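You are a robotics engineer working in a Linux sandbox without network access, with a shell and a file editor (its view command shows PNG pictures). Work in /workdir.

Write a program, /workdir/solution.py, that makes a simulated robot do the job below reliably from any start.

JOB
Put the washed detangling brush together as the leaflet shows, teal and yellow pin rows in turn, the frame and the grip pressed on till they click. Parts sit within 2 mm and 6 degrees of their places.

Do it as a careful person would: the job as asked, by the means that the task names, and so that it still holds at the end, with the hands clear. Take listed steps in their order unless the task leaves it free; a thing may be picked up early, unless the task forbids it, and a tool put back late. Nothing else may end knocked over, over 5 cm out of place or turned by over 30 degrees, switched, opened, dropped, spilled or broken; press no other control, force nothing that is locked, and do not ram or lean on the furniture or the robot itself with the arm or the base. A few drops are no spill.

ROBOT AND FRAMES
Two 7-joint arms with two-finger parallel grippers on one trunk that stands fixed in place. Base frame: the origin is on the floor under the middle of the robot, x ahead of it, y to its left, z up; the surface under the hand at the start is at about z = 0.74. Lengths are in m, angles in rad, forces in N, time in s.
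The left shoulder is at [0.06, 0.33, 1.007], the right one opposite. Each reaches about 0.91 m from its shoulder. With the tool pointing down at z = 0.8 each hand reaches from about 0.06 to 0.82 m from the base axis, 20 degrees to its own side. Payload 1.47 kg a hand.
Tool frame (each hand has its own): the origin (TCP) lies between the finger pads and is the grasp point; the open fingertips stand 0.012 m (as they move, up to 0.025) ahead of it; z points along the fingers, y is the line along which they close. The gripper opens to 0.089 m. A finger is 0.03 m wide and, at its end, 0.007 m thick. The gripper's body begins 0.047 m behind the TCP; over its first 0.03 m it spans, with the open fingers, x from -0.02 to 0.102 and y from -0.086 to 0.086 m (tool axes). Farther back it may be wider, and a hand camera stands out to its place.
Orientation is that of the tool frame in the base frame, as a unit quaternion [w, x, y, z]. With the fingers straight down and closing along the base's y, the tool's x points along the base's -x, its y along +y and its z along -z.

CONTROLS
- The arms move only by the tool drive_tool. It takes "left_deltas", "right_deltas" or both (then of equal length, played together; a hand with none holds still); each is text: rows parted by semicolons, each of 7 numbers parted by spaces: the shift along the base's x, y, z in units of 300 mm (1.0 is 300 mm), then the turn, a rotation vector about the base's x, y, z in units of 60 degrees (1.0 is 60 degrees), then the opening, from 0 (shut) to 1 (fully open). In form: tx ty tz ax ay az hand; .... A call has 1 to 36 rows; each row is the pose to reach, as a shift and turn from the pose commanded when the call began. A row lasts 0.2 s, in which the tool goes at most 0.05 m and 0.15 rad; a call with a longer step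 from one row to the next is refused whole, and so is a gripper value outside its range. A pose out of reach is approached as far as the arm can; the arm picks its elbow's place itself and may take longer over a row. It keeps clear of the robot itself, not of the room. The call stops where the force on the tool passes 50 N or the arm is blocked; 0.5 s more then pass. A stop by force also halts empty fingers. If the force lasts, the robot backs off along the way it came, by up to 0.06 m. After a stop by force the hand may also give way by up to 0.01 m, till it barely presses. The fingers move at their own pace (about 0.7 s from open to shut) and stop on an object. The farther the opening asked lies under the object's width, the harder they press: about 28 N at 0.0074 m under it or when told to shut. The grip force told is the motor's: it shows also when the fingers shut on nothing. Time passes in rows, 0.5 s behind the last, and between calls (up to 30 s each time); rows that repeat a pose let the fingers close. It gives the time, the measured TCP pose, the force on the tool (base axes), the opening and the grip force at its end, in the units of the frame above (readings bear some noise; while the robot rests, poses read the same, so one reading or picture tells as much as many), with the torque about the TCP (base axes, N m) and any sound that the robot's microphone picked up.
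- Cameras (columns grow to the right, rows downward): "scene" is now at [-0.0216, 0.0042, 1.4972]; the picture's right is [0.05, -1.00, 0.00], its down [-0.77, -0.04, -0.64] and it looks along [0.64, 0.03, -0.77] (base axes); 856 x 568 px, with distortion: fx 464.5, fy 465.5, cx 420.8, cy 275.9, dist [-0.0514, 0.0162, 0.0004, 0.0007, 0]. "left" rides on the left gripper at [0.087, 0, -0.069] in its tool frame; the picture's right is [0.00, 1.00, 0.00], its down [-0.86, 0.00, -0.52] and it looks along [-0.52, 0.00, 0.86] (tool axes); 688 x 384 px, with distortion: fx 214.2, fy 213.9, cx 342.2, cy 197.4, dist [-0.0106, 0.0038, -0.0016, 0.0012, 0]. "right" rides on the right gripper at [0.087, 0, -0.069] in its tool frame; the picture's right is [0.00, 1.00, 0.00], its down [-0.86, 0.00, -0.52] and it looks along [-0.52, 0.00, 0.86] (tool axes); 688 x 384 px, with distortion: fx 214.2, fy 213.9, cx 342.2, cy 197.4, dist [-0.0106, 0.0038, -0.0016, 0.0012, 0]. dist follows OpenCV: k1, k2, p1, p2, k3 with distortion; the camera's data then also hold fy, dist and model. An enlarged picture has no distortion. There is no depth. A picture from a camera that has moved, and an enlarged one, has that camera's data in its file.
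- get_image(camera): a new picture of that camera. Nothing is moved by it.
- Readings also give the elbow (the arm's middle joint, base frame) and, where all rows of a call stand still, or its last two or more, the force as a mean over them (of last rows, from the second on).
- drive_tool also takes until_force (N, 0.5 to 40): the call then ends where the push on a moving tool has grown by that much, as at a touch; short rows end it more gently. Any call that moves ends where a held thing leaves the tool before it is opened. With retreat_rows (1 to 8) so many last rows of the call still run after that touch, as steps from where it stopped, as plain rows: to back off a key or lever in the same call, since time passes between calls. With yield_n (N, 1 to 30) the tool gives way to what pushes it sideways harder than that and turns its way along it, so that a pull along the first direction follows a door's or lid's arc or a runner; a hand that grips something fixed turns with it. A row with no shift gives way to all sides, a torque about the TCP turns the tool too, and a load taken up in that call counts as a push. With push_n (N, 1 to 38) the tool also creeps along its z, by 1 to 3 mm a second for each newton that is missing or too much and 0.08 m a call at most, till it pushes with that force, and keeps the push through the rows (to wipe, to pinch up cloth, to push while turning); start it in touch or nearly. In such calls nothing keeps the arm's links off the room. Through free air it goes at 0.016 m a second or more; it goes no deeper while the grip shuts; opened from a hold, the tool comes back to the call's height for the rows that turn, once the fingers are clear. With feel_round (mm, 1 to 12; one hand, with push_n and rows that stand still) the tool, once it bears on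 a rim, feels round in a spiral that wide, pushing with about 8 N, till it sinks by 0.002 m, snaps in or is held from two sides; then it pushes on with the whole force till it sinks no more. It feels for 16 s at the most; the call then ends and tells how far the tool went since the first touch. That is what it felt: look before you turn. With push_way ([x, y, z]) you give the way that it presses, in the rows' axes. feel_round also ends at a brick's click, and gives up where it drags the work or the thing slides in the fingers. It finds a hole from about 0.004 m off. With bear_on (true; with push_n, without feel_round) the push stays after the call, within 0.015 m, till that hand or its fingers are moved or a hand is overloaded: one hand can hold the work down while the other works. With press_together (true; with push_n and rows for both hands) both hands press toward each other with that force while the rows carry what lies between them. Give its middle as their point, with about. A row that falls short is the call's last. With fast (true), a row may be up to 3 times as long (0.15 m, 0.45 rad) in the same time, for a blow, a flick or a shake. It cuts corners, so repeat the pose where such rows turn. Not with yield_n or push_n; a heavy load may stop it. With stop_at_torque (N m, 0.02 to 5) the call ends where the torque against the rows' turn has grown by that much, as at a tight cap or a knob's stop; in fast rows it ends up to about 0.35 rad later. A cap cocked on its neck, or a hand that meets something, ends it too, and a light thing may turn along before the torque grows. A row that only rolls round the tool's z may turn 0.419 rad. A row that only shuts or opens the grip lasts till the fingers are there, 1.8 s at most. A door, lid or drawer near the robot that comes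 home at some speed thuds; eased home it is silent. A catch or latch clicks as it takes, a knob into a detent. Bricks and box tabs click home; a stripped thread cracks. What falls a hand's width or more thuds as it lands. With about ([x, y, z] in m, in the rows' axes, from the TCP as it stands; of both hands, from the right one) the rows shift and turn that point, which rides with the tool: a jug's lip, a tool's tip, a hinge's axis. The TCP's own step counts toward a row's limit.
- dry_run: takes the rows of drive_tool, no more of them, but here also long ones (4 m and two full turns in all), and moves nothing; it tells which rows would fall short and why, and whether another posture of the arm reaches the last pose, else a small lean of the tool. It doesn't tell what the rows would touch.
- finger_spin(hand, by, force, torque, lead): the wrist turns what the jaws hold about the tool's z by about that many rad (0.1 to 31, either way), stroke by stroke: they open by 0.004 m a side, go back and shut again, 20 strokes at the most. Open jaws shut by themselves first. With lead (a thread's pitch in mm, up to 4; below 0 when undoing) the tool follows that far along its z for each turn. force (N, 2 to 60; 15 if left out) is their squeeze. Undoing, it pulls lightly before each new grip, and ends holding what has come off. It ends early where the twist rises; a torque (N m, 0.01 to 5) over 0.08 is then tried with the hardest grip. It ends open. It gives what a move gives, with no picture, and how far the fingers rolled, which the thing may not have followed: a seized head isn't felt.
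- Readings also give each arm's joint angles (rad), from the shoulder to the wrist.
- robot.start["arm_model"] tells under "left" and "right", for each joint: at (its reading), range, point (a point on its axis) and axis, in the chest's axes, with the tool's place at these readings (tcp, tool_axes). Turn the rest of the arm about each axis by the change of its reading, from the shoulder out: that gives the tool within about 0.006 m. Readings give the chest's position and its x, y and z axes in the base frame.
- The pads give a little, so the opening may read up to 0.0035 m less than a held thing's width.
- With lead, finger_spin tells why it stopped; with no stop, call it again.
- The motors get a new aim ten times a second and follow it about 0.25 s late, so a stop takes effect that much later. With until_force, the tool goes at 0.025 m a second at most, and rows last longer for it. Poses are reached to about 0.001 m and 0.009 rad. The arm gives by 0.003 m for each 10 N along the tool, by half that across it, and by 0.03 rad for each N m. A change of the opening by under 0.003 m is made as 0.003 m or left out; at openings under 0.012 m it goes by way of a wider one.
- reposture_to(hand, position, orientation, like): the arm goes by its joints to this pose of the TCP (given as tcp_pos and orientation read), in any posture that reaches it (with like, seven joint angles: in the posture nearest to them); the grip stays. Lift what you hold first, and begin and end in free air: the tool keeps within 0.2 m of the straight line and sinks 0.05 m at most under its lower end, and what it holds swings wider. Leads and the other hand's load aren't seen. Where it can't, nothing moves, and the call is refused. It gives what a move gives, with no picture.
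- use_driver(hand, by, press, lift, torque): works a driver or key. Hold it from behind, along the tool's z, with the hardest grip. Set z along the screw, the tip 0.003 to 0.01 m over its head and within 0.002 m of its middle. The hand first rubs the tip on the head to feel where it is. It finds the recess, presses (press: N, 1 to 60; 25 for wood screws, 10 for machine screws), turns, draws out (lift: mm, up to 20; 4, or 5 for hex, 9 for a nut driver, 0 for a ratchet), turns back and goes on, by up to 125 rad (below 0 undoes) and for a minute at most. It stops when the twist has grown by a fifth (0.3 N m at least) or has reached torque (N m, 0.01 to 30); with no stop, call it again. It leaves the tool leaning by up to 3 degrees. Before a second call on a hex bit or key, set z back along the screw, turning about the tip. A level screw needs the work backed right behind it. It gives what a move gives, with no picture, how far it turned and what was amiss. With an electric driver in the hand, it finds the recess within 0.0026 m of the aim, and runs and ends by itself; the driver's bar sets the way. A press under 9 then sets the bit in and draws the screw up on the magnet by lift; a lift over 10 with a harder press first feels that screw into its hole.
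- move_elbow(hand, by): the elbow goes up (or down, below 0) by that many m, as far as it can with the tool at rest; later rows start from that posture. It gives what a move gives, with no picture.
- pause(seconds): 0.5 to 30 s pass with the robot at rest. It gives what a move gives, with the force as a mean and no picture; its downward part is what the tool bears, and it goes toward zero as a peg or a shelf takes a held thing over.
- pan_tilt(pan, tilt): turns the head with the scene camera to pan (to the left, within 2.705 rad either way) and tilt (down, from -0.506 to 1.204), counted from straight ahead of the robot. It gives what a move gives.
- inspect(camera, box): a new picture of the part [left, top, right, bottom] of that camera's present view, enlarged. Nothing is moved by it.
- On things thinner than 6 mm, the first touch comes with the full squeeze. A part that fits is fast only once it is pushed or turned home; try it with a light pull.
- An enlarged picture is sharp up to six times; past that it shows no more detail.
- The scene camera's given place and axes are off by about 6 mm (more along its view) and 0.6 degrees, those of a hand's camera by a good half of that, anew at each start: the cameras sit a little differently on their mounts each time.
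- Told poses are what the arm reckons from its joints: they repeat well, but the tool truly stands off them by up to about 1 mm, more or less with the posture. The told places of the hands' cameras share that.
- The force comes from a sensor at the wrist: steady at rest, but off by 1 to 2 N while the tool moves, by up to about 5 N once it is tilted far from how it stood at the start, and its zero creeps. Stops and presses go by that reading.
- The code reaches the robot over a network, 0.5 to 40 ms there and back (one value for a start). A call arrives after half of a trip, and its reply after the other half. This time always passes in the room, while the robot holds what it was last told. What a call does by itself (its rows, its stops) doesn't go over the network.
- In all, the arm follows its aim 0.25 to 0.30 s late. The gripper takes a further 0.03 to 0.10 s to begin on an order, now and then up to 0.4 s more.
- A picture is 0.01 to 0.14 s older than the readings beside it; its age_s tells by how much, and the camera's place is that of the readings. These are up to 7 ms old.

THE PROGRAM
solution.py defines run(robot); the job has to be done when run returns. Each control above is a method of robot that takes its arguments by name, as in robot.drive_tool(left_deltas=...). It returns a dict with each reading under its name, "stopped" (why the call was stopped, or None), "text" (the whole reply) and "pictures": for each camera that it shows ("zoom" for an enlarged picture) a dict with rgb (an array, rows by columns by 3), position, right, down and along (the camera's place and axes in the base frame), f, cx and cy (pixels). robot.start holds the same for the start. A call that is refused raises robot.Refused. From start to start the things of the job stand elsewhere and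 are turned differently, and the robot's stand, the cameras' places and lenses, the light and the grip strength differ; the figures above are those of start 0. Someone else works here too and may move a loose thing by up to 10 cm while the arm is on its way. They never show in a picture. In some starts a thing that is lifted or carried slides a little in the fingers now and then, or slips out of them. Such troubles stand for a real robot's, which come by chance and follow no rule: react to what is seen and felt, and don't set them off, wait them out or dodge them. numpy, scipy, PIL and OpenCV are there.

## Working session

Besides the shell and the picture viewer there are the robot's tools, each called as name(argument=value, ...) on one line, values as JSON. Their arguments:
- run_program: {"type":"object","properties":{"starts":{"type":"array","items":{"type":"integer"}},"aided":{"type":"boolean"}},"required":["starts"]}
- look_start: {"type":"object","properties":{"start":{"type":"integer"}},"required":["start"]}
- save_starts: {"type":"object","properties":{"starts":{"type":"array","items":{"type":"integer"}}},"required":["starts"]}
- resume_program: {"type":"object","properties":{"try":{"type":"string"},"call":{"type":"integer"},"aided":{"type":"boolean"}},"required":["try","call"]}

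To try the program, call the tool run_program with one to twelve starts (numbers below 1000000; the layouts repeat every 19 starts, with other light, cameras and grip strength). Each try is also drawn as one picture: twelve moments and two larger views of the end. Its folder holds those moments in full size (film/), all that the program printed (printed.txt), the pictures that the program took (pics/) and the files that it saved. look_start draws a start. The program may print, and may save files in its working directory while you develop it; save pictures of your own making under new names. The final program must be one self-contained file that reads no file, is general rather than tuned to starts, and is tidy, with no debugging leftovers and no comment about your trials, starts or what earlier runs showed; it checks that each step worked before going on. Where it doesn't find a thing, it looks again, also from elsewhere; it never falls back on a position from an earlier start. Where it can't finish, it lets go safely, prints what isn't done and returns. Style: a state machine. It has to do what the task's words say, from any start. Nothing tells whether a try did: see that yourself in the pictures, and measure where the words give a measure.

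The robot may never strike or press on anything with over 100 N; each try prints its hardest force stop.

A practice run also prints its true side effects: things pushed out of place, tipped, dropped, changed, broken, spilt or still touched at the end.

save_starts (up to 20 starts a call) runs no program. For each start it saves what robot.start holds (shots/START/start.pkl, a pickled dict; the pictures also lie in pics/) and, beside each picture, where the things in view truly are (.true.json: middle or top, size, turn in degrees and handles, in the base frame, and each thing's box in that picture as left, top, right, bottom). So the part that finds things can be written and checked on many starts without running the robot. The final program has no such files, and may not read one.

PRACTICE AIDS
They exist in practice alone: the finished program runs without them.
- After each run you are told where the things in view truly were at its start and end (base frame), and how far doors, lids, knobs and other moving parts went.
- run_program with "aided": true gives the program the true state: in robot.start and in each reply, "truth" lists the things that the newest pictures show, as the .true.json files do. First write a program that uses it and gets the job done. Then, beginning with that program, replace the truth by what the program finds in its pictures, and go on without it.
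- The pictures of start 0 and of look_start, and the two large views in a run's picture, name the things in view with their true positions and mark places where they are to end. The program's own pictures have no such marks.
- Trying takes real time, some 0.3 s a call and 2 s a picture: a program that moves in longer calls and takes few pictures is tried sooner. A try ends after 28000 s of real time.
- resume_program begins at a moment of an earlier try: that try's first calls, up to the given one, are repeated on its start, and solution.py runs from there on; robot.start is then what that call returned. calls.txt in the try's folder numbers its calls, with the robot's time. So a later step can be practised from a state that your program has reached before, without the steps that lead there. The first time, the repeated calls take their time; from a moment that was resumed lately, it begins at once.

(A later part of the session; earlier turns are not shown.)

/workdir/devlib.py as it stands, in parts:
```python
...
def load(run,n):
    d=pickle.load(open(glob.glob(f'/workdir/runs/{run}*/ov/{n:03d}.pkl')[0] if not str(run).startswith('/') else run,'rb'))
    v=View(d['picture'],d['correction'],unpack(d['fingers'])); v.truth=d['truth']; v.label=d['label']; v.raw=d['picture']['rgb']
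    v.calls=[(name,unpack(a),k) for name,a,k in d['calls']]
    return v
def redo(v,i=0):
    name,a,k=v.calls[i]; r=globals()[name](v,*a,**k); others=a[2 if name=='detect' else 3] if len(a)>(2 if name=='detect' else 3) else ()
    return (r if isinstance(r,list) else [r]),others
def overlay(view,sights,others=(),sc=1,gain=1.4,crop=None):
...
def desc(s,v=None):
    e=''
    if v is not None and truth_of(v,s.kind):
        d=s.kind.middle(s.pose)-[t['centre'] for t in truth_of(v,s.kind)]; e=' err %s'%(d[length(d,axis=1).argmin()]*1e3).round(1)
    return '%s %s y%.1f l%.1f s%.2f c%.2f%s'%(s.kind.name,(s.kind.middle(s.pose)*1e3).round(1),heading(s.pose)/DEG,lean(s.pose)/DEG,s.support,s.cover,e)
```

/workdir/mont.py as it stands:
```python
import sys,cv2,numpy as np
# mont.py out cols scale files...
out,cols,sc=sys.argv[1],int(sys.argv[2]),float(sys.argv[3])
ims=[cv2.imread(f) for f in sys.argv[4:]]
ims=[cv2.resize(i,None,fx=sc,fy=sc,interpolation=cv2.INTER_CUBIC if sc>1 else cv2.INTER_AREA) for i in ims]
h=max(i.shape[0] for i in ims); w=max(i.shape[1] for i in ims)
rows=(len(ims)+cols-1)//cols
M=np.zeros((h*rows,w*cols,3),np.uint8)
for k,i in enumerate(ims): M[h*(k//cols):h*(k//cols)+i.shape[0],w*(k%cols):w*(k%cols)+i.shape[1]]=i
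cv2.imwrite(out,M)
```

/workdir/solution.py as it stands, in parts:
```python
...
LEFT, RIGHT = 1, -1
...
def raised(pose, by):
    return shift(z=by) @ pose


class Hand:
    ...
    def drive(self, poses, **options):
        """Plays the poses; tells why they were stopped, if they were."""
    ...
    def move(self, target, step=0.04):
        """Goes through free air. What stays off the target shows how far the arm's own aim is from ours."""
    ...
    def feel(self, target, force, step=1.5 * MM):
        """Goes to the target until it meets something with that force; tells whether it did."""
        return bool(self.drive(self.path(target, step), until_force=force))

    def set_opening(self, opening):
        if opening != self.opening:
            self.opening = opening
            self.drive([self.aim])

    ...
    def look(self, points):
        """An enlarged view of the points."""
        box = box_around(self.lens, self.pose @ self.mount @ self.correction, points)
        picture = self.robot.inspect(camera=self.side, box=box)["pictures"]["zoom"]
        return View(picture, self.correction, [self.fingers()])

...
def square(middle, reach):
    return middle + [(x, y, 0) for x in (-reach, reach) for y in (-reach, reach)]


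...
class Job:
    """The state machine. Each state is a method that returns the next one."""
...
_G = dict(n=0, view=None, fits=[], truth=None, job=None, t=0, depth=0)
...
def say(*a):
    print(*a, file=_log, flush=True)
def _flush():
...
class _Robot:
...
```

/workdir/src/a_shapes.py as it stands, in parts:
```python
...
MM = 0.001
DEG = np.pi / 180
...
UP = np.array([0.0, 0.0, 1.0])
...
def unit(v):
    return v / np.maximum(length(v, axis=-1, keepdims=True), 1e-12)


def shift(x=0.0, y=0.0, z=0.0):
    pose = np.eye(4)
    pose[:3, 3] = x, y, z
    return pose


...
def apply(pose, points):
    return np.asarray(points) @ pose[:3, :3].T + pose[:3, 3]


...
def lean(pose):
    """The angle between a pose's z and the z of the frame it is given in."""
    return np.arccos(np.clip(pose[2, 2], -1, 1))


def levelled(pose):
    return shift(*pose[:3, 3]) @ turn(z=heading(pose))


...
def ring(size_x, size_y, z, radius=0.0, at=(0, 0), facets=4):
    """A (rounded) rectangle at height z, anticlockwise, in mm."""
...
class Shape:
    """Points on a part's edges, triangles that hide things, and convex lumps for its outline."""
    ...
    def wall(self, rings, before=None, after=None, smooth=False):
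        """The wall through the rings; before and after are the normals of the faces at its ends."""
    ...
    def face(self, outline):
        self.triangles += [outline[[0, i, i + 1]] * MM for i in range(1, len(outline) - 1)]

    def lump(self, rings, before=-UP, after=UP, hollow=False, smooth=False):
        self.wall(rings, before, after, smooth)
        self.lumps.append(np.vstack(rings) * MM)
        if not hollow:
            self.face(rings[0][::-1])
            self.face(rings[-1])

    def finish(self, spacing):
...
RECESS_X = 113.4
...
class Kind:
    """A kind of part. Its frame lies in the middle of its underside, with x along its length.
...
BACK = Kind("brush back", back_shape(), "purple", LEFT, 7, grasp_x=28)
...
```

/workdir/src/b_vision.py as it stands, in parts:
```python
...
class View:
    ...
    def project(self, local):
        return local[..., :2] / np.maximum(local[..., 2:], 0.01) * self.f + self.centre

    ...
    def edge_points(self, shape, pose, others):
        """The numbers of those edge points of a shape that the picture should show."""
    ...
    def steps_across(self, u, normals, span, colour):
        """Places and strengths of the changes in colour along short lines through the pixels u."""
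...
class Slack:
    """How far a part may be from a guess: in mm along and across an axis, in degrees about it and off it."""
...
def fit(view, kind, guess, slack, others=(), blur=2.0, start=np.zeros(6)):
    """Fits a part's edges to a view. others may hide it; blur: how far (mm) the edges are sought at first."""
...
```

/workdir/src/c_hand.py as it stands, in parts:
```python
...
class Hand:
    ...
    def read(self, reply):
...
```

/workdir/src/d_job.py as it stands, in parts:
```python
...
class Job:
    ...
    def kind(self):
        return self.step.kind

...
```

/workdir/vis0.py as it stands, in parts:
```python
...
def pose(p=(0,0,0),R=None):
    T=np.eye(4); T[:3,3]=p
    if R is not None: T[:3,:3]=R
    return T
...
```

```bash
cd /workdir && sed -n '1,/try 3/p' runs/012_start8/log.txt | tail -75; sed -n '/FIND \[yellow pin row in slot 2/,/FIND \[frame/p' runs/012_start0/log.txt | grep -v detect
```

```text
      v43 detect teal pin row [508.5 -23.5 764.6] y-0.3 l0.8 s0.75 c0.98 err [ 1.5 -0.5  1.6]
      v44 measure teal pin row [508.3 -23.5 764.6] y-0.3 l0.8 s0.81 c0.98 err [ 1.3 -0.5  1.6]
      feel right 6N -> False left [ 0.   0.2 -0. ] f [-0.4 -0.3 -0.1] gap 23.2
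  211 c163 CARRY [teal pin row in slot 5] try 0 right gap 4.3
  211 c163 ALIGN [teal pin row in slot 5] try 0 right gap 4.3
      v45 measure teal pin row [375.9   6.6 805.4] y0.4 l0.4 s0.89 c0.97 err [ 0.9 -0.4  1.4]
      v45 measure teal pin row [376.7   6.5 807.7] y0.4 l2.4 s0.90 c0.98 err [ 1.7 -0.5  3.7]
      v45 measure slotted pad [376.5  -7.1 754.2] y90.2 l0.6 s0.81 c1.00 err [ 1.5 -0.1  1.2]
      v46 measure teal pin row [376.8   6.3 780.9] y0.2 l0.6 s0.79 c0.97 err [ 0.8 -0.7  1.9]
      v46 measure teal pin row [379.    6.3 786.1] y0.2 l3.4 s0.84 c0.94 err [ 3.  -0.7  7.1]
      v46 measure slotted pad [376.2  -6.8 754.6] y90.2 l0.5 s0.80 c1.00 err [1.2 0.2 1.6]
  216 c169 INSERT [teal pin row in slot 5] try 0 right gap 4.3
      feel right 8N -> False left [0.8 0.5 1.3] f [-1.4 -0.6  5.1] gap 4.3
  222 c173 CHECK [teal pin row in slot 5] try 0 right gap 8.1
      v47 measure teal pin row [376.7   6.5 767.2] y-179.5 l2.5 s0.58 c0.95 err [ 0.7 -0.5  0.2]
      v47 measure slotted pad [376.7  -6.4 754.5] y90.1 l0.5 s0.73 c1.00 err [ 1.7 -0.4  1.5]
  224 c175 NEXT_STEP [teal pin row in slot 5] try 0 right gap 88.3
  224 c175 FIND [teal pin row in slot 7] try 0 right gap 88.3
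      v51 detect teal pin row [ 507.4 -188.3  764. ] y-0.3 l0.8 s0.70 c0.95 err [ 1.4 -0.3  1. ]
  237 c184 PICK [teal pin row in slot 7] try 0 right gap 88.3
      v52 detect teal pin row [ 507.1 -188.6  764.6] y-0.3 l0.7 s0.73 c0.99 err [ 1.1 -0.6  1.6]
      v53 measure teal pin row [ 506.9 -188.7  764.8] y-0.3 l0.9 s0.82 c0.98 err [ 0.9 -0.7  1.8]
      feel right 6N -> False left [-0.4  0.5  0.4] f [-0.4 -0.4 -0.4] gap 22.4
  248 c192 CARRY [teal pin row in slot 7] try 0 right gap 4.3
  248 c192 ALIGN [teal pin row in slot 7] try 0 right gap 4.3
      v54 measure teal pin row [376.2  33.5 806.4] y0.3 l0.4 s0.87 c0.99 err [ 1.2 -0.5  1.4]
      v54 measure teal pin row [377.8  33.6 810.4] y0.0 l3.3 s0.90 c0.98 err [ 2.8 -0.4  5.4]
      v54 measure slotted pad [376.8  -6.4 754.6] y90.0 l0.6 s0.78 c1.00 err [ 1.8 -0.4  1.6]
      v55 measure teal pin row [376.8  33.1 780.4] y-0.1 l1.3 s0.83 c0.98 err [0.8 0.1 1.4]
      v55 measure teal pin row [377.8  33.1 783. ] y0.0 l2.4 s0.88 c0.99 err [1.8 0.1 4. ]
      v55 measure slotted pad [376.6  -6.3 754.5] y90.0 l0.6 s0.80 c1.00 err [ 1.6 -0.3  1.5]
  253 c198 INSERT [teal pin row in slot 7] try 0 right gap 4.3
      feel right 8N -> False left [0.1 0.4 1.4] f [-0.8 -0.8  2.6] gap 4.3
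  260 c202 CHECK [teal pin row in slot 7] try 0 right gap 8.1
      v56 measure teal pin row [377.2  32.5 767.8] y179.6 l1.4 s0.59 c0.96 err [ 1.2 -0.5  0.8]
      v56 measure slotted pad [376.9  -6.3 754.7] y89.9 l0.5 s0.76 c1.00 err [ 1.9 -0.3  1.7]
  261 c204 NEXT_STEP [teal pin row in slot 7] try 0 right gap 88.8
  261 c204 FIND [yellow pin row in slot 2] try 0 right gap 88.8
      v59 detect yellow pin row [608.4 -24.2 760. ] y-0.2 l1.5 s0.68 c0.99 err [ 1.4 -0.2  0. ]
      v59 detect yellow pin row [608.  -79.1 759.7] y-0.6 l0.6 s0.62 c0.85 err [ 1.  -0.1 -0.3]
      v59 detect yellow pin row [ 601.2 -146.3  750.8] y11.6 l1.6 s0.35 c0.86 err [ -4.8 -12.3  -9.2] BAD
  273 c211 PICK [yellow pin row in slot 2] try 0 right gap 88.8
      v60 detect yellow pin row [608.5 -24.3 761.4] y-0.3 l1.0 s0.69 c0.98 err [ 1.5 -0.3  1.4]
      v60 detect yellow pin row [607.8 -79.3 760.9] y-0.3 l0.9 s0.65 c0.89 err [ 0.8 -0.3  0.9]
      v61 measure yellow pin row [608.  -24.3 761. ] y-0.2 l0.8 s0.77 c0.99 err [ 1.  -0.3  1. ]
      feel right 6N -> False left [-0.   0.7 -0.5] f [-0.8 -0.6  0.3] gap 22.7
  285 c219 CARRY [yellow pin row in slot 2] try 0 right gap 4.3
  285 c219 ALIGN [yellow pin row in slot 2] try 0 right gap 4.3
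      v62 measure yellow pin row [377.4 -31.8 802.3] y-0.2 l1.2 s0.88 c0.97 err [ 0.4 -0.8  1.3]
      v62 measure yellow pin row [377.9 -31.8 804.1] y-0.3 l2.6 s0.89 c0.95 err [ 0.9 -0.8  3.1]
      v62 measure slotted pad [376.5  -6.7 754.3] y89.9 l0.5 s0.76 c1.00 err [ 1.5 -0.7  1.3]
      v63 measure yellow pin row [376.3 -32.4 776.3] y-0.4 l0.4 s0.90 c0.97 err [ 0.3 -0.4  1.3]
      v63 measure yellow pin row [377.  -32.4 778. ] y-0.5 l1.9 s0.89 c0.97 err [ 1.  -0.4  3. ]
      v63 measure slotted pad [376.2  -6.6 754.3] y90.0 l0.5 s0.78 c1.00 err [ 1.2 -0.6  1.3]
  291 c225 INSERT [yellow pin row in slot 2] try 0 right gap 4.3
      feel right 8N -> False left [0.4 1.  3. ] f [-2.3 -1.4  6.6] gap 4.3
  295 c228 ALIGN [yellow pin row in slot 2] try 1 right gap 4.3
      v64 measure yellow pin row [376.2 -31.9 802.4] y0.5 l0.2 s0.93 c0.97 err [ 0.2 -0.9  1.4]
      v64 measure yellow pin row [377.  -31.9 804. ] y0.5 l1.0 s0.91 c0.99 err [ 1.  -0.9  3. ]
      v64 measure slotted pad [376.5  -6.2 754.4] y90.0 l0.5 s0.77 c1.00 err [ 1.5 -0.2  1.4]
      v65 measure yellow pin row [376.4 -31.8 776.6] y-0.6 l0.3 s0.90 c0.96 err [ 0.4 -0.8  1.6]
      v65 measure yellow pin row [376.8 -31.8 777.7] y-0.5 l0.4 s0.89 c0.97 err [ 0.8 -0.8  2.7]
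      v65 measure slotted pad [376.4  -6.4 754.6] y90.1 l0.5 s0.76 c1.00 err [ 1.4 -0.4  1.6]
  298 c232 INSERT [yellow pin row in slot 2] try 1 right gap 4.3
      feel right 8N -> False left [0.6 0.9 3.1] f [-0.8 -1.6  6. ] gap 4.3
  302 c235 ALIGN [yellow pin row in slot 2] try 2 right gap 4.3
      v66 measure yellow pin row [376.6 -32.  802.3] y0.1 l0.4 s0.94 c0.96 err [ 0.6 -0.   2.3]
      v66 measure yellow pin row [377.3 -32.  804. ] y-0.0 l0.6 s0.93 c0.99 err [ 1.3 -0.   4. ]
      v66 measure slotted pad [376.5  -6.2 754.4] y90.1 l0.5 s0.75 c1.00 err [ 0.5 -0.2  1.4]
      v67 measure yellow pin row [376.5 -32.3 777. ] y-0.4 l0.5 s0.88 c0.99 err [ 0.5 -0.3  2. ]
      v67 measure yellow pin row [376.5 -32.3 777. ] y-0.3 l0.3 s0.89 c0.97 err [ 0.5 -0.3  2. ]
      v67 measure slotted pad [376.2  -6.5 754.4] y90.2 l0.6 s0.77 c1.00 err [ 0.2 -0.5  1.4]
  304 c239 INSERT [yellow pin row in slot 2] try 2 right gap 4.3
      feel right 8N -> False left [0.1 1.2 3.3] f [-2.  -0.7  6. ] gap 4.3
  308 c242 ALIGN [yellow pin row in slot 2] try 3 right gap 4.3
  300 c228 FIND [yellow pin row in slot 2] try 0 right gap 88.7
  311 c235 PICK [yellow pin row in slot 2] try 0 right gap 88.7
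      v70 measure yellow pin row [ 622.3 -192.4  761.4] y-1.1 l0.7 s0.78 c0.99 err [-0.7 -0.4  1.4]
      feel right 6N -> False left [ 0.2 -0.1  0.3] f [0.5 0.1 0.3] gap 22.8
  324 c243 CARRY [yellow pin row in slot 2] try 0 right gap 4.4
  324 c243 ALIGN [yellow pin row in slot 2] try 0 right gap 4.4
      v71 measure yellow pin row [358.8 -24.5 802.1] y-2.1 l0.7 s0.86 c0.99 err [-0.2 -0.5  1.1]
      v71 measure yellow pin row [359.1 -24.7 802.9] y-1.7 l1.7 s0.85 c1.00 err [ 0.1 -0.7  1.9]
      v71 measure slotted pad [359.8   1.2 754.3] y87.9 l0.6 s0.79 c1.00 err [-0.2 -0.8  1.3]
      v72 measure yellow pin row [358.7 -24.3 776.7] y-2.5 l0.2 s0.91 c0.99 err [-0.3 -0.3  1.7]
      v72 measure yellow pin row [359.2 -24.3 777.8] y-2.7 l1.0 s0.91 c0.99 err [ 0.2 -0.3  2.8]
      v72 measure slotted pad [359.3   1.1 754.3] y88.0 l0.6 s0.80 c1.00 err [-0.7 -0.9  1.3]
  330 c249 INSERT [yellow pin row in slot 2] try 0 right gap 4.4
      feel right 8N -> False left [0.6 0.5 1.3] f [0.8 0.1 2. ] gap 4.4
  336 c253 CHECK [yellow pin row in slot 2] try 0 right gap 8.2
      v73 measure yellow pin row [359.3 -24.5 764.7] y178.2 l0.7 s0.64 c0.96 err [ 0.3 -0.5  1.7]
      v73 measure slotted pad [360.4   1.4 754.6] y88.2 l0.6 s0.81 c1.00 err [ 0.4 -1.6  1.6]
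  337 c255 NEXT_STEP [yellow pin row in slot 2] try 0 right gap 88.4
  337 c255 FIND [yellow pin row in slot 4] try 0 right gap 88.4
  337 c255 PICK [yellow pin row in slot 4] try 0 right gap 88.4
      v75 measure yellow pin row [ 623.6 -137.4  761.7] y-1.0 l0.8 s0.79 c0.97 err [-0.4 -0.4  1.7]
      feel right 6N -> False left [-0.1 -0.2  0. ] f [0.4 0.  0.3] gap 23.1
  348 c263 CARRY [yellow pin row in slot 4] try 0 right gap 4.4
  348 c263 ALIGN [yellow pin row in slot 4] try 0 right gap 4.4
      v76 measure yellow pin row [360.3   1.7 802.1] y-1.9 l0.4 s0.90 c0.98 err [ 0.3 -0.3  2.1]
      v76 measure yellow pin row [360.5   1.6 803.8] y-1.8 l2.8 s0.92 c0.99 err [ 0.5 -0.4  3.8]
      v76 measure slotted pad [360.3   1.4 754.6] y88.2 l0.5 s0.79 c1.00 err [ 0.3 -1.6  1.6]
      v77 measure yellow pin row [360.4   1.6 776.9] y-2.1 l0.5 s0.91 c1.00 err [ 0.4 -0.4  1.9]
      v77 measure yellow pin row [360.1   1.6 776.9] y-2.1 l1.6 s0.93 c1.00 err [ 0.1 -0.4  1.9]
      v77 measure slotted pad [360.4   1.4 754.6] y88.2 l0.5 s0.81 c1.00 err [ 0.4 -1.6  1.6]
  354 c269 INSERT [yellow pin row in slot 4] try 0 right gap 4.4
      feel right 8N -> False left [0.2 0.5 1.1] f [0.  0.  2.9] gap 4.4
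  360 c273 CHECK [yellow pin row in slot 4] try 0 right gap 8.2
      v78 measure yellow pin row [360.6   1.7 764.5] y177.9 l0.8 s0.64 c0.96 err [ 0.6 -1.3  1.5]
      v78 measure slotted pad [360.8   1.5 754.6] y88.3 l0.5 s0.80 c1.00 err [ 0.8 -0.5  1.6]
  361 c275 NEXT_STEP [yellow pin row in slot 4] try 0 right gap 88.7
  361 c275 FIND [yellow pin row in slot 6] try 0 right gap 88.7
  365 c278 PICK [yellow pin row in slot 6] try 0 right gap 88.7
      v82 measure yellow pin row [ 621.  -247.3  761.2] y-0.9 l0.5 s0.79 c0.98 err [ 0.  -0.3  1.2]
      feel right 6N -> False left [0.2 0.2 0. ] f [0.  0.4 0.6] gap 22.4
  377 c287 CARRY [yellow pin row in slot 6] try 0 right gap 4.4
  377 c287 ALIGN [yellow pin row in slot 6] try 0 right gap 4.4
      v83 measure yellow pin row [361.   27.8 802.4] y-1.1 l0.7 s0.89 c0.99 err [-0.  -1.2  1.4]
      v83 measure yellow pin row [362.3  27.7 805.3] y-1.3 l3.0 s0.89 c0.99 err [ 1.3 -1.3  4.3]
      v83 measure slotted pad [360.8   1.3 754.6] y88.2 l0.5 s0.77 c1.00 err [ 0.8 -0.7  1.6]
      v84 measure yellow pin row [361.6  27.4 777.3] y-2.3 l0.4 s0.86 c0.99 err [-0.4 -0.6  1.3]
      v84 measure yellow pin row [362.2  27.4 778.4] y-2.2 l0.9 s0.86 c0.99 err [ 0.2 -0.6  2.4]
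      v84 measure slotted pad [360.5   1.3 754.6] y88.1 l0.4 s0.75 c1.00 err [ 0.5 -0.7  1.6]
  384 c293 INSERT [yellow pin row in slot 6] try 0 right gap 4.4
      feel right 8N -> False left [-0.1  0.4  1. ] f [-0.5 -0.3  3.3] gap 4.4
  389 c297 CHECK [yellow pin row in slot 6] try 0 right gap 8.2
      v85 measure yellow pin row [361.8  27.6 764.7] y177.9 l0.6 s0.66 c0.97 err [ 0.8 -0.4  1.7]
      v85 measure slotted pad [361.1   1.6 754.8] y87.9 l0.5 s0.74 c1.00 err [ 1.1 -1.4  1.8]
  391 c299 NEXT_STEP [yellow pin row in slot 6] try 0 right gap 88.7
  391 c299 FIND [frame pressed on] try 0 right gap 88.7
```

```bash
cd /workdir && python3 mont.py pics/a.png 2 1 runs/012_start8/ov/062.jpg runs/012_start8/ov/063.jpg runs/012_start8/ov/073.jpg runs/012_start0/ov/092.jpg; cat runs/012_start0/printed.txt
```

```text
pad in the back [-0.6 -0.4  0.8 -0.   0.5 -0.1]
teal pin row in slot 1 [-0.5  0.3  0.4  1.   0.6  0.2]
teal pin row in slot 3 [-0.7  0.   0.8 -0.1  0.4  0.6]
teal pin row in slot 5 [-1.7  0.2  1.9  0.7  1.4  0.3]
teal pin row in slot 7 [-0.5  0.3  0.   0.2  0.4 -0. ]
yellow pin row in slot 2 [ 0.1 -0.   0.4 -0.5  0.3  0. ]
yellow pin row in slot 4 [ 0.  -0.2  0.4  0.   0.3 -0.4]
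yellow pin row in slot 6 [ 0.2  0.   0.4 -0.1  0.1  0. ]
Not done: frame pressed on; grip pressed in
Not done: frame pressed on; grip pressed in
```

View /workdir/pics/a.png

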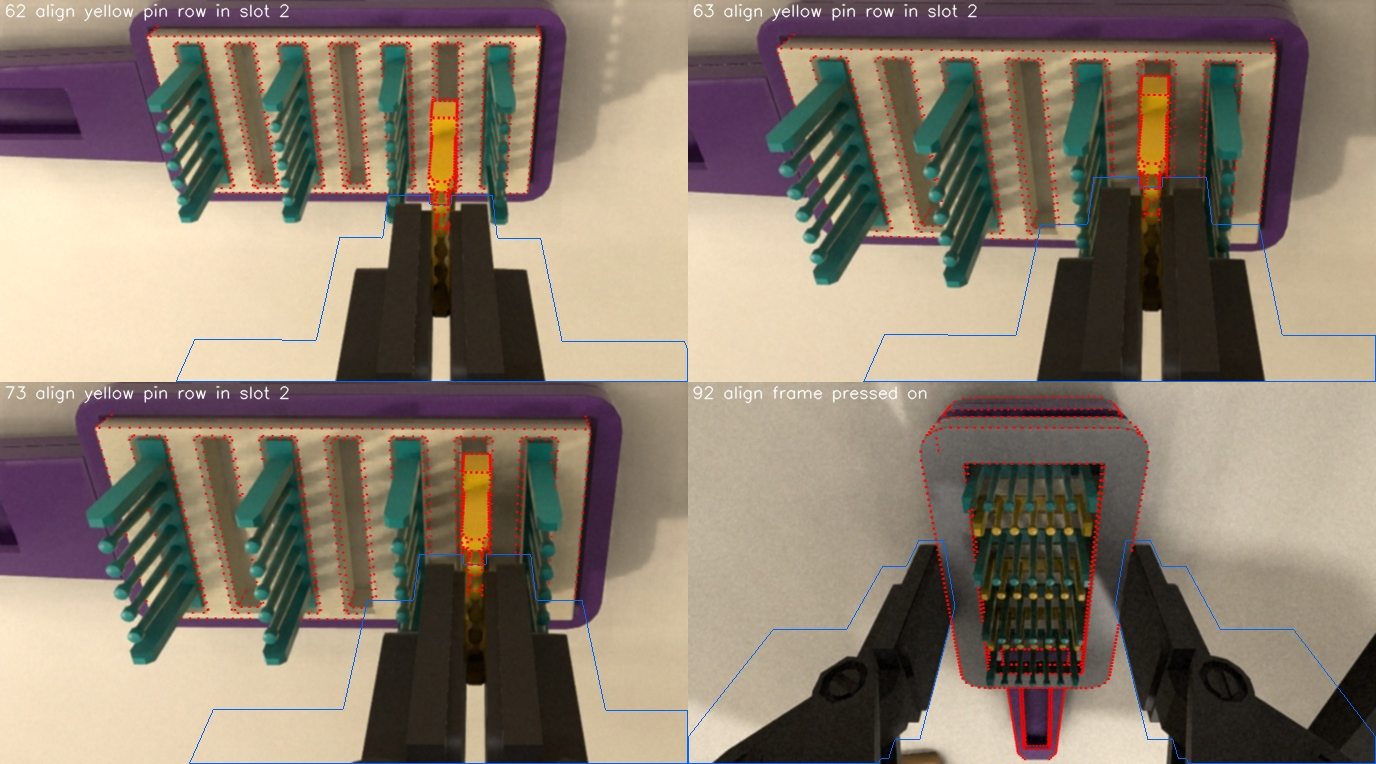

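```bash
cd /workdir && python3 - <<'E'
from devlib import *
v=load('012_start0',92)
for t in v.truth: print({k:t[k] for k in t if k!='box'})
E
grep -n -B8 "calib " runs/012_start0/log.txt | head -40; grep -n -B8 "calib " runs/012_start8/log.txt | head -40; ls; ls shots/0 shots/0/pics
```

```text
{'name': 'brush back', 'centre': [0.362, 0.056, 0.748], 'size': [0.219, 0.06, 0.015], 'yaw': 88.0, 'tilt': 0, 'foot_top_z': [0.74, 0.755]}
{'name': 'slotted pad', 'centre': [0.36, 0.003, 0.753], 'size': [0.098, 0.048, 0.011], 'yaw': 88.0, 'tilt': 0, 'foot_top_z': [0.748, 0.759]}
{'name': 'long pin row', 'centre': [0.359, -0.036, 0.767], 'size': [0.005, 0.042, 0.031], 'yaw': -92.0, 'tilt': 0, 'foot_top_z': [0.751, 0.782]}
{'name': 'short pin row', 'centre': [0.36, 0.002, 0.763], 'size': [0.005, 0.042, 0.024], 'yaw': -92.0, 'tilt': 0, 'foot_top_z': [0.751, 0.775]}
{'name': 'long pin row', 'centre': [0.36, -0.011, 0.767], 'size': [0.005, 0.042, 0.031], 'yaw': -92.0, 'tilt': 0, 'foot_top_z': [0.751, 0.782]}
{'name': 'short pin row', 'centre': [0.359, -0.024, 0.763], 'size': [0.005, 0.042, 0.024], 'yaw': -92.0, 'tilt': 0, 'foot_top_z': [0.751, 0.775]}
{'name': 'long pin row', 'centre': [0.361, 0.016, 0.767], 'size': [0.005, 0.042, 0.031], 'yaw': -92.0, 'tilt': 0, 'foot_top_z': [0.751, 0.782]}
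{'name': 'short pin row', 'centre': [0.361, 0.028, 0.763], 'size': [0.005, 0.042, 0.024], 'yaw': -92.0, 'tilt': 0, 'foot_top_z': [0.751, 0.775]}
{'name': 'long pin row', 'centre': [0.362, 0.041, 0.766], 'size': [0.005, 0.042, 0.031], 'yaw': -92.0, 'tilt': 0, 'foot_top_z': [0.751, 0.782]}
{'name': 'grey frame', 'centre': [0.36, 0.002, 0.767], 'size': [0.112, 0.06, 0.009], 'yaw': -92.0, 'tilt': 1, 'foot_top_z': [0.762, 0.772]}
{'name': 'handle grip', 'centre': [0.729, 0.314, 0.755], 'size': [0.069, 0.013, 0.016], 'yaw': -164.0, 'tilt': 90, 'foot_top_z': [0.748, 0.761]}
{'name': 'parts board', 'centre': [0.612, -0.227, 0.747], 'size': [0.27, 0.31, 0.015], 'yaw': -91.0, 'tilt': 0, 'foot_top_z': [0.74, 0.755]}
{'name': 'parts board', 'centre': [0.57, 0.342, 0.747], 'size': [0.27, 0.31, 0.015], 'yaw': -82.0, 'tilt': 0, 'foot_top_z': [0.74, 0.755]}
21-      feel left 4N -> True left [ 0.9 -0.9  8.5] f [-0.1 -0.2  0.4] gap 59.8
22-   50 c37 CALIBRATE [brush back laid out] try 1 left gap 79.2
23-      v10 detect brush back [374.2  53.6 746.7] y90.6 l0.7 s0.75 c0.99 err [ 0.2 -2.4 -1.3]
24-      v11 measure brush back [373.5  53.1 747.8] y90.5 l0.1 s0.81 c0.99 err [-0.5 -2.9 -0.2]
25-      v12 measure brush back [377.4  54.9 747.9] y90.2 l0.4 s0.77 c0.99 err [ 3.4 -1.1 -0.1]
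26-      v13 measure brush back [377.7  54.7 746.8] y90.0 l0.5 s0.87 c0.99 err [ 3.7 -1.3 -1.2]
27-      v14 measure brush back [375.4  58.6 746.3] y90.7 l0.3 s0.82 c1.00 err [ 1.4  2.6 -1.7]
28-      v15 measure brush back [375.4  58.5 747.1] y90.7 l0.1 s0.84 c1.00 err [ 1.4  2.5 -0.9]
29:      calib left [1.1 2.4 1.4] [0.12, 0.05, 0.06] (array([375.2,   2.2, 740. ]), np.float64(90.46)) res 0.56
30-      v16 detect brush back [375.6  58.8 747. ] y90.4 l0.6 s0.76 c1.00 err [ 1.6  2.8 -1. ]
31-      v17 measure brush back [375.2  57.7 747. ] y90.3 l0.4 s0.86 c1.00 err [ 1.2  1.7 -1. ]
32-      v18 measure brush back [370.8  57.5 746.9] y91.0 l0.8 s0.89 c1.00 err [-3.2  1.5 -1.1]
33-      v19 measure brush back [370.2  57.3 745.9] y91.0 l1.2 s0.86 c1.00 err [-3.8  1.3 -2.1]
34-      v20 measure brush back [373.   52.5 745.7] y90.1 l1.0 s0.94 c1.00 err [-1.  -3.5 -2.3]
35-      v21 measure brush back [372.5  53.  746.9] y90.2 l0.6 s0.90 c0.99 err [-1.5 -3.  -1.1]
36:      calib right [ 2.   0.9 -0.7] [0.51, 0.36, -0.07] (array([374.3,   1.9, 740. ]), np.float64(90.7)) res 0.48
16-      feel left 4N -> True left [ 0.5 -0.3  9.6] f [0.2 0.  0.2] gap 59.9
17-   51 c38 CALIBRATE [brush back laid out] try 1 left gap 80.5
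18-      v10 detect brush back [377.8  48.1 753.8] y90.5 l0.9 s0.87 c1.00 err [3.8 1.1 5.8]
19-      v11 measure brush back [377.1  47.3 754.8] y90.3 l0.5 s0.91 c1.00 err [3.1 0.3 6.8]
20-      v12 measure brush back [374.8  49.6 754.8] y89.9 l0.4 s0.90 c0.99 err [0.8 2.6 6.8]
21-      v13 measure brush back [374.3  49.6 754.3] y89.9 l0.6 s0.91 c1.00 err [0.3 2.6 6.3]
22-      v14 measure brush back [370.9  46.4 752.9] y90.6 l1.3 s0.85 c1.00 err [-3.1 -0.6  4.9]
23-      v15 measure brush back [371.9  47.1 753.7] y90.5 l0.9 s0.88 c1.00 err [-2.1  0.1  5.7]
24:      calib left [ 1.6 -3.3  4.8] [0.8, -0.0, 0.11] (array([374.9,  -6.6, 740. ]), np.float64(90.2)) res 0.58
25-      v16 detect brush back [373.5  46.8 746.5] y89.8 l1.1 s0.61 c1.00 err [-0.5 -0.2 -1.5]
26-      v17 measure brush back [374.4  46.5 747.3] y89.8 l0.6 s0.79 c0.99 err [ 0.4 -0.5 -0.7]
27-      v18 measure brush back [374.6  46.4 746.2] y90.4 l0.7 s0.79 c0.99 err [ 0.6 -0.6 -1.8]
28-      v19 measure brush back [373.9  45.4 744.9] y90.6 l1.3 s0.82 c1.00 err [-0.1 -1.6 -3.1]
29-      v20 measure brush back [376.5  46.5 745.5] y89.6 l0.9 s0.90 c1.00 err [ 2.5 -0.5 -2.5]
30-      v21 measure brush back [375.6  46.5 746.6] y89.7 l0.7 s0.83 c1.00 err [ 1.6 -0.5 -1.4]
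31:      calib right [ 0.2  1.8 -0.8] [0.75, -0.28, -0.01] (array([374.7,  -7. , 740. ]), np.float64(89.8)) res 0.57
base.py
build.sh
col.py
devlib.py
ed.py
ex1.py
ex2.py
geo1.py
geo2.py
geo3.py
lay.py
mont.py
pics
runs
shots
solution.py
src
start0
t1.py
t2.py
top.py
vis0.py
shots/0:
pics
start.pkl

shots/0/pics:
000_left.json
000_left.png
000_left.true.json
000_right.json
000_right.png
000_right.true.json
000_scene.json
000_scene.png
000_scene.true.json
```

```bash
cd /workdir && python3 - <<'E'
from devlib import *
v=load('012_start0',20); S,o=redo(v,0); print(desc(S[0],v), v.size, v.f)
cv2.imwrite('pics/a.png',overlay(v,S,o,2.4,gain=2.0))
E
```

```text
brush back [373.   52.5 745.7] y90.1 l1.0 s0.94 c1.00 err [-1.  -3.5 -2.3] [688 382] 487.8
```

View /workdir/pics/a.png

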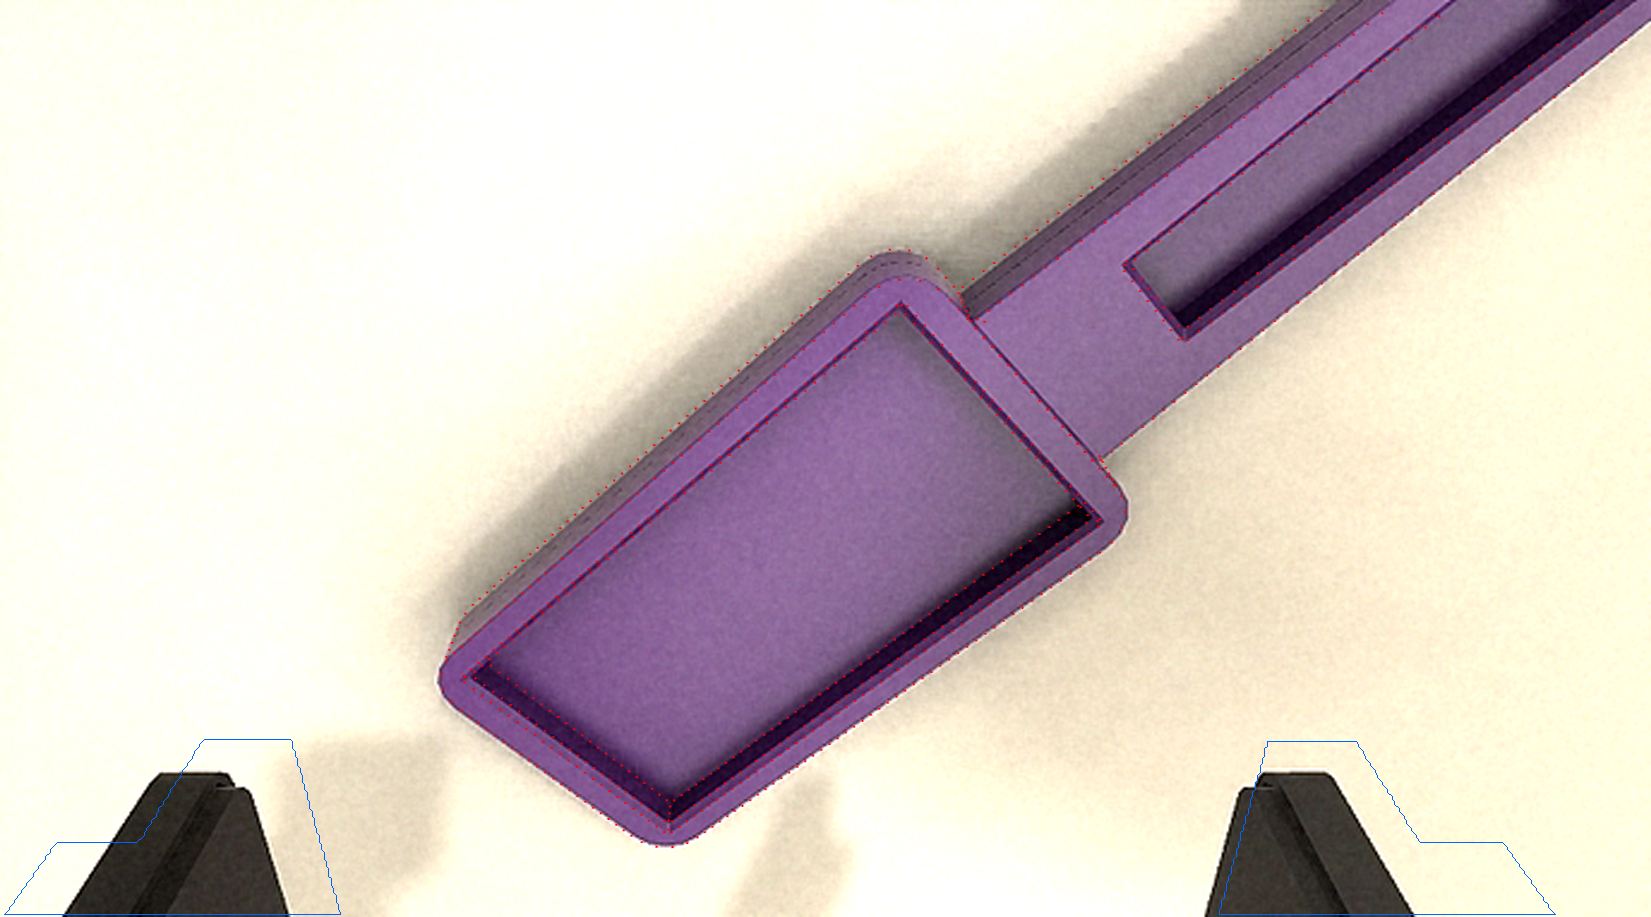

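```bash
cd /workdir && cat > geo4.py <<'E'
from devlib import *
import collections
def mk(p):
    s=Shape()
    L,W,inb,pl,pw,ch,fl,hw0,hw1,hend,rx,rl,rw,rch,hz=[p[k] for k in 'L W inb pl pw ch fl hw0 hw1 hend rx rl rw rch hz'.split()]
    s.lump([ring(L-2*inb,W-2*inb,0,8),ring(L,W,15,8)],hollow=True)
    s.wall([ring(pl+2*ch,pw+2*ch,15),ring(pl,pw,15-ch),ring(pl,pw,fl)],UP,UP)
    handle=np.array([(56,-hw0,0),(155,-hw1,0),(hend,-7,0),(hend,7,0),(155,hw1,0),(56,hw0,0)])
    s.lump([handle,handle+hz*UP],hollow=True)
    at=(rx,0)
    s.wall([ring(rl+2*rch,rw+2*rch,hz,at=at),ring(rl,rw,hz-rch,at=at),ring(rl,rw,7,at=at)],UP)
    for k in (-1, 1):
        s.face(ring(102, 4.3, 15, at=(0, k * 27.85))); s.face(ring(5.3, 50, 15, at=(k * 53.35, 0))); s.face(ring(100, 3.3, 14.9, at=(106, k * 9.85)))
    s.face(ring(21, 29, 14.9, at=(66.5, 0))); s.face(ring(10, 17, 14.9, at=(154.6, 0)))
    return s.finish(2.0)
def resid(v,kind,pose,others):
    shape=kind.shape; shown=v.edge_points(shape,pose,others); tc=v.to_camera@pose; local=apply(tc,shape.points[shown]); u=v.project(local)
    ahead=v.project(local+1e-4*shape.directions[shown]@tc[:3,:3].T); n=unit(ahead-u)@[[0,1],[-1,0]]
    pl,st=v.steps_across(u,n,6,kind.colour)
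    w=st*np.exp(-0.5*(pl/2.0)**2); i=w.argmax(1); r=pl[np.arange(len(i)),i]; ok=w.max(1)>0.15
    pull=np.c_[n*v.f,-(n*(u-v.centre)).sum(1)]/local[:,2:]@tc[:3,:3]
    return shown[ok],r[ok],pull[ok]*MM
G=collections.defaultdict(list)
for run in ('012_start0','012_start8','009_start0'):
    for n in range(10,22):
        v=load(run,n)
        try: S,o=redo(v,0)
        except Exception as e: continue
        if not S or S[0].kind is not BACK: continue
        s=S[0]
        # level pose refit
        s2=fit(v,BACK,levelled(s.pose@shift(0.03,0,0.012))@shift(-0.03,0,-0.012),Slack(4,4,2,0.7),(),1.0)
        idx,r,pull=resid(v,BACK,s2.pose,())
        P=BACK.shape.points[idx]/MM
        for p,ri,pu in zip(P,r,pull):
            if abs(p[0])<44: key=('y',round(abs(p[1]),1),round(p[2],1)); g=pu[1]*np.sign(p[1])
            elif abs(p[1])<20 and abs(p[0])<57: key=('x',round(p[0],1),round(p[2],1)); g=pu[0]*np.sign(p[0])
            elif 82<p[0]<145: key=('hy',round(abs(p[1]),0) if abs(p[1])<9 else 99,round(p[2],1)); g=pu[1]*np.sign(p[1])
            else: continue
            if abs(g)>0.8: G[key].append(ri/g)
for k in sorted(G): 
    if len(G[k])>30: print(k,len(G[k]),'median outward %.2f  iqr %.2f'%(np.median(G[k]),np.subtract(*np.percentile(G[k],[75,25]))))
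E
python3 geo4.py
```

```text
('hy', np.float64(7.0), np.float64(13.7)) 1071 median outward -0.02  iqr 0.07
('hy', np.float64(8.0), np.float64(14.9)) 1092 median outward 0.03  iqr 0.14
('hy', 99, np.float64(0.0)) 366 median outward -0.44  iqr 0.13
('hy', 99, np.float64(14.9)) 1014 median outward -0.00  iqr 0.06
('x', np.float64(-56.0), np.float64(0.0)) 42 median outward -0.81  iqr 0.67
('x', np.float64(-56.0), np.float64(15.0)) 597 median outward 0.08  iqr 0.26
('x', np.float64(-50.7), np.float64(15.0)) 509 median outward 0.05  iqr 0.26
('x', np.float64(-49.5), np.float64(8.0)) 344 median outward 0.03  iqr 0.34
('x', np.float64(-49.5), np.float64(13.8)) 569 median outward 0.03  iqr 0.23
('x', np.float64(49.5), np.float64(8.0)) 286 median outward 0.07  iqr 0.18
('x', np.float64(49.5), np.float64(13.8)) 598 median outward 0.15  iqr 0.87
('x', np.float64(50.7), np.float64(15.0)) 589 median outward 0.05  iqr 0.16
('x', np.float64(56.0), np.float64(0.0)) 124 median outward 0.52  iqr 0.29
('x', np.float64(56.0), np.float64(14.9)) 385 median outward -0.12  iqr 0.16
('x', np.float64(56.0), np.float64(15.0)) 500 median outward -0.08  iqr 0.32
('y', np.float64(24.5), np.float64(8.0)) 1314 median outward -0.03  iqr 0.09
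('y', np.float64(24.5), np.float64(13.8)) 2666 median outward -0.02  iqr 0.84
('y', np.float64(25.7), np.float64(15.0)) 2694 median outward -0.00  iqr 0.13
('y', np.float64(30.0), np.float64(0.0)) 1228 median outward -0.35  iqr 0.13
('y', np.float64(30.0), np.float64(15.0)) 2649 median outward -0.03  iqr 0.20
```

```bash
cd /workdir && cat > geo5.py <<'E'
exec(open('geo4.py').read().split('G=collections')[0])
base=dict(L=112,W=60,inb=0,pl=99,pw=49,ch=1.2,fl=8,hw0=16,hw1=11.5,hend=163.4,rx=113.4,rl=70,rw=14,rch=1.2,hz=14.9)
def mk2(inb,z0,k=1.0):
    s=Shape()
    s.lump([ring(112-2*inb,60-2*inb,z0,8),ring(112,60,15,8)],hollow=True)
    s.wall([ring(101.4,51.4,15),ring(99,49,13.8),ring(99,49,8)],UP,UP)
    handle=np.array([(56,-16,0),(155,-11.5,0),(163.4,-7,0),(163.4,7,0),(155,11.5,0),(56,16,0)])
    s.lump([handle-np.sign(handle)*(0,inb,0)+z0*UP,handle+14.9*UP],hollow=True)
    at=(RECESS_X,0)
    s.wall([ring(72.4,16.4,14.9,at=at),ring(70,14,13.7,at=at),ring(70,14,7,at=at)],UP)
    for k in (-1, 1):
        s.face(ring(102, 4.3, 15, at=(0, k * 27.85))); s.face(ring(5.3, 50, 15, at=(k * 53.35, 0))); s.face(ring(100, 3.3, 14.9, at=(106, k * 9.85)))
    s.face(ring(21, 29, 14.9, at=(66.5, 0))); s.face(ring(10, 17, 14.9, at=(154.6, 0)))
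    return s.finish(2.0)
V=[]
for run in ('012_start0','012_start8'):
    for n in list(range(11,16))+list(range(17,22))+([91,92,93,94] if run=='012_start0' else []):
        v=load(run,n); i=[j for j,c in enumerate(v.calls) if c[1][0] is BACK][0]; S,o=redo(v,i); V.append((v,S[0].pose,o))
for inb,z0 in ((0,0),(0.4,0),(0,0.8),(0,1.2),(0.6,0)):
    K=Kind('b',mk2(inb,z0),'purple',1,7); out=[]
    for v,pose,o in V:
        s=fit(v,K,pose,Slack(4,6,2,1.5),o,1.0); out.append((apply(s.pose,(0,0,.012))[2]*1e3-apply(pose,(0,0,.012))[2]*1e3,lean(s.pose)/DEG,s.support))
    out=np.array(out); m=np.ones(len(V),bool); m[10:14]=False
    print(inb,z0,out[m].mean(0),out[~m].mean(0))
E
python3 geo5.py
```

```text
0 0 [-0.03  0.71  0.86] [-0.14  0.5   0.73]
0.4 0 [0.39 0.43 0.87] [0.21 0.41 0.73]
0 0.8 [0.17 0.53 0.87] [-0.04  0.47  0.73]
0 1.2 [0.29 0.45 0.87] [-0.    0.44  0.73]
0.6 0 [0.59 0.38 0.87] [0.32 0.35 0.73]
```

```bash
cd /workdir && cat build.sh; cat ex2.py | head -30; sed -n 222,230p runs/012_start8/calls.txt | cut -c1-260; sed -n 317,324p runs/012_start0/calls.txt | cut -c1-260
```

```text
#!/bin/sh
cd /workdir
cat src/a_shapes.py src/b_vision.py src/c_hand.py src/d_job.py > solution.py
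if [ "$1" = dev ]; then
  python3 - <<'PY'
import re
job=open('src/d_job.py').read(); names=re.findall(r"    def (\w+)\(self\):", job[job.index("# ---- states"):])
dev=open('src/z_dev.py').read().replace("STATE_NAMES",repr(names))
open('solution.py','a').write(dev)
PY
fi
python3 -c "import solution" && wc -l solution.py

def run(robot):
    robot=_Robot(robot); job=Job(robot); R=job.hands[RIGHT]; job.use(R); kind=YELLOW_ROW
    R.correction=motion(np.r_[np.array([2.7,1.1,-0.4])*MM,np.array([.59,.14,.03])*DEG])
    part=shift(0.623,-0.192,0.748)@turn(z=-1*DEG)
    def tool(x,bite,pitch=0):
        return part@shift(x*MM,0,(24-bite)*MM)@turn(z=np.pi)@DOWN@turn(y=pitch*DEG)@shift(z=-tip_reach(0.0045))
    R.travel(tool(0,7)@shift(z=-0.045))
    part=nearest_twin(kind,job.sight(kind,kind.corners(part,0.012))[0].pose,part); part[2,3]=0.748; part=levelled(part)
    R.set_opening(0.016)
    for x,bite,pitch in [(10,4-7.5,30),(10,6-7.5,30),(0,7,0),(0,5,0),(0,3,0),(-8,3,0),(-8,2,0),(-8,1,0),(-8,7,0),(-29,7,0),(-30,7,0),(-31,7,0),(-32,7,0),(-33,7,0),(30,7,0),(31,7,0),(32,7,0),(-31,13,0),(-32,13,0),(-33,13,0)]:
        T=tool(x,bite,pitch); R.move(raised(T,0.012),0.01); R.move(T,0.005); R.set_opening(0.0); g=R.gap; f=R.force
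        R.read(robot.pause(seconds=1)); say(x,bite,pitch,'gap %.1f %.1f'%(g*1e3,R.gap*1e3),f,(R.pose-T)[:3,3]*1e3)
        if pitch or (x,bite)==(-8,7): R.look(kind.corners(part,0.012))
        R.set_opening(0.016); R.move(raised(T,0.012),0.01)
    R.opening=OPEN; R.travel(tool(0,7)@shift(z=-0.045)); job.sight(kind,kind.corners(part,0.012)); _flush()
222 289.3 s drive_tool
223 289.3 s inspect
224 291.0 s drive_tool
225 291.0 s inspect
226 292.5 s drive_tool
227 293.9 s drive_tool
228 295.0 s drive_tool
229 295.9 s drive_tool
230 295.9 s inspect
317 420.8 s inspect
318 422.8 s drive_tool
319 422.8 s inspect
320 424.4 s drive_tool
321 426.1 s drive_tool
322 427.2 s drive_tool
323 428.0 s drive_tool
324 428.9 s drive_tool
```

```bash
cd /workdir && cat > ex3.py <<'E'

def run(robot):
    robot=_Robot(robot); job=Job(robot); R,L=job.hands[RIGHT],job.hands[LEFT]
    def show(H,name,label):
        H.look(square(apply(H.pose,(0,0,0.045)),0.05)); _G['view'].label=label
        for t in _G['truth'] or []:
            if t['name']==name and t['centre'][0]<0.45: say('   ',label,t['centre'],t['foot_top_z'],t['yaw'],t['tilt'], H.pose[:3,3]*1e3,H.force)
    if R.gap<0.01:
        R.opening=0.0; P=R.pose; show(R,'short pin row','contact')
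        for dx,dy in ((0,0),(-0.8,0),(0.8,0),(0,-1),(0,-2)):
            R.move(shift(dx*MM,dy*MM,6*MM)@P,0.005); R.feel(shift(dx*MM,dy*MM,-8*MM)@P,8); R.drive([R.aim]); show(R,'short pin row',f'{dx},{dy}')
        R.move(shift(0,-1*MM,6*MM)@P,0.005); R.feel(shift(0,-1*MM,-8*MM)@P,20); show(R,'short pin row','20N')
        R.set_opening(0.0083); show(R,'short pin row','open'); R.move(raised(R.aim,0.025),0.008); show(R,'short pin row','up')
    else:
        L.opening=0.0; P=L.pose; show(L,'grey frame','contact')
        L.feel(raised(P,-0.02),20,1*MM); say(L.reply['text']); show(L,'grey frame','20N')
        L.feel(raised(P,-0.02),40,1*MM); say(L.reply['text']); show(L,'grey frame','40N')
        L.set_opening(0.075); L.move(raised(L.aim,0.03),0.008); show(L,'grey frame','up')
        L.set_opening(0.044); L.feel(raised(P,-0.02),40,1*MM); say(L.reply['text']); show(L,'grey frame','press')
        L.move(raised(L.aim,0.03),0.008); show(L,'grey frame','up')
    _flush()
E
./build.sh dev && cat ex3.py >> solution.py
```

```text
1441 solution.py
```

resume_program(try="012_start0", call=321, aided=true)

```text
start 0: the program ran to its end; ended at 450 s after 17 calls; force stops 0; side effects: none; picture: runs/013_start0/film.png
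truly, at the start (base frame, m): brush back middle [0.582, 0.053, 0.748], turned -141.0 degrees; slotted pad middle [0.479, 0.253, 0.753], turned 159.0 degrees; long pin row middle [0.524, -0.135, 0.763], turned -91.0 degrees; short pin row middle [0.624, -0.137, 0.76], turned -91.0 degrees; long pin row middle [0.523, -0.19, 0.763], turned -91.0 degrees; short pin row middle [0.623, -0.192, 0.76], turned -91.0 degrees; long pin row middle [0.522, -0.245, 0.763], turned -91.0 degrees; short pin row middle [0.621, -0.247, 0.76], turned -91.0 degrees; long pin row middle [0.52, -0.3, 0.763], turned -91.0 degrees; grey frame middle [0.585, 0.314, 0.759], turned -82.0 degrees; handle grip middle [0.729, 0.314, 0.755], turned -164.0 degrees; parts board middle [0.57, 0.342, 0.747], turned -82.0 degrees; parts board middle [0.612, -0.227, 0.747], turned -91.0 degrees
truly, at the end (base frame, m): brush back middle [0.364, 0.05, 0.747], turned 88.0 degrees; slotted pad middle [0.362, -0.004, 0.753], turned 87.0 degrees; long pin row middle [0.36, -0.043, 0.766], turned -92.0 degrees; short pin row middle [0.361, -0.004, 0.763], turned -92.0 degrees; long pin row middle [0.361, -0.017, 0.766], turned -92.0 degrees; short pin row middle [0.36, -0.03, 0.763], turned -93.0 degrees; long pin row middle [0.362, 0.009, 0.766], turned -92.0 degrees; short pin row middle [0.363, 0.022, 0.763], turned -92.0 degrees; long pin row middle [0.364, 0.035, 0.766], turned -92.0 degrees; grey frame middle [0.362, -0.004, 0.76], turned -93.0 degrees; handle grip middle [0.729, 0.314, 0.755], turned -164.0 degrees; parts board middle [0.612, -0.227, 0.747], turned -91.0 degrees; parts board middle [0.57, 0.342, 0.747], turned -82.0 degrees
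```

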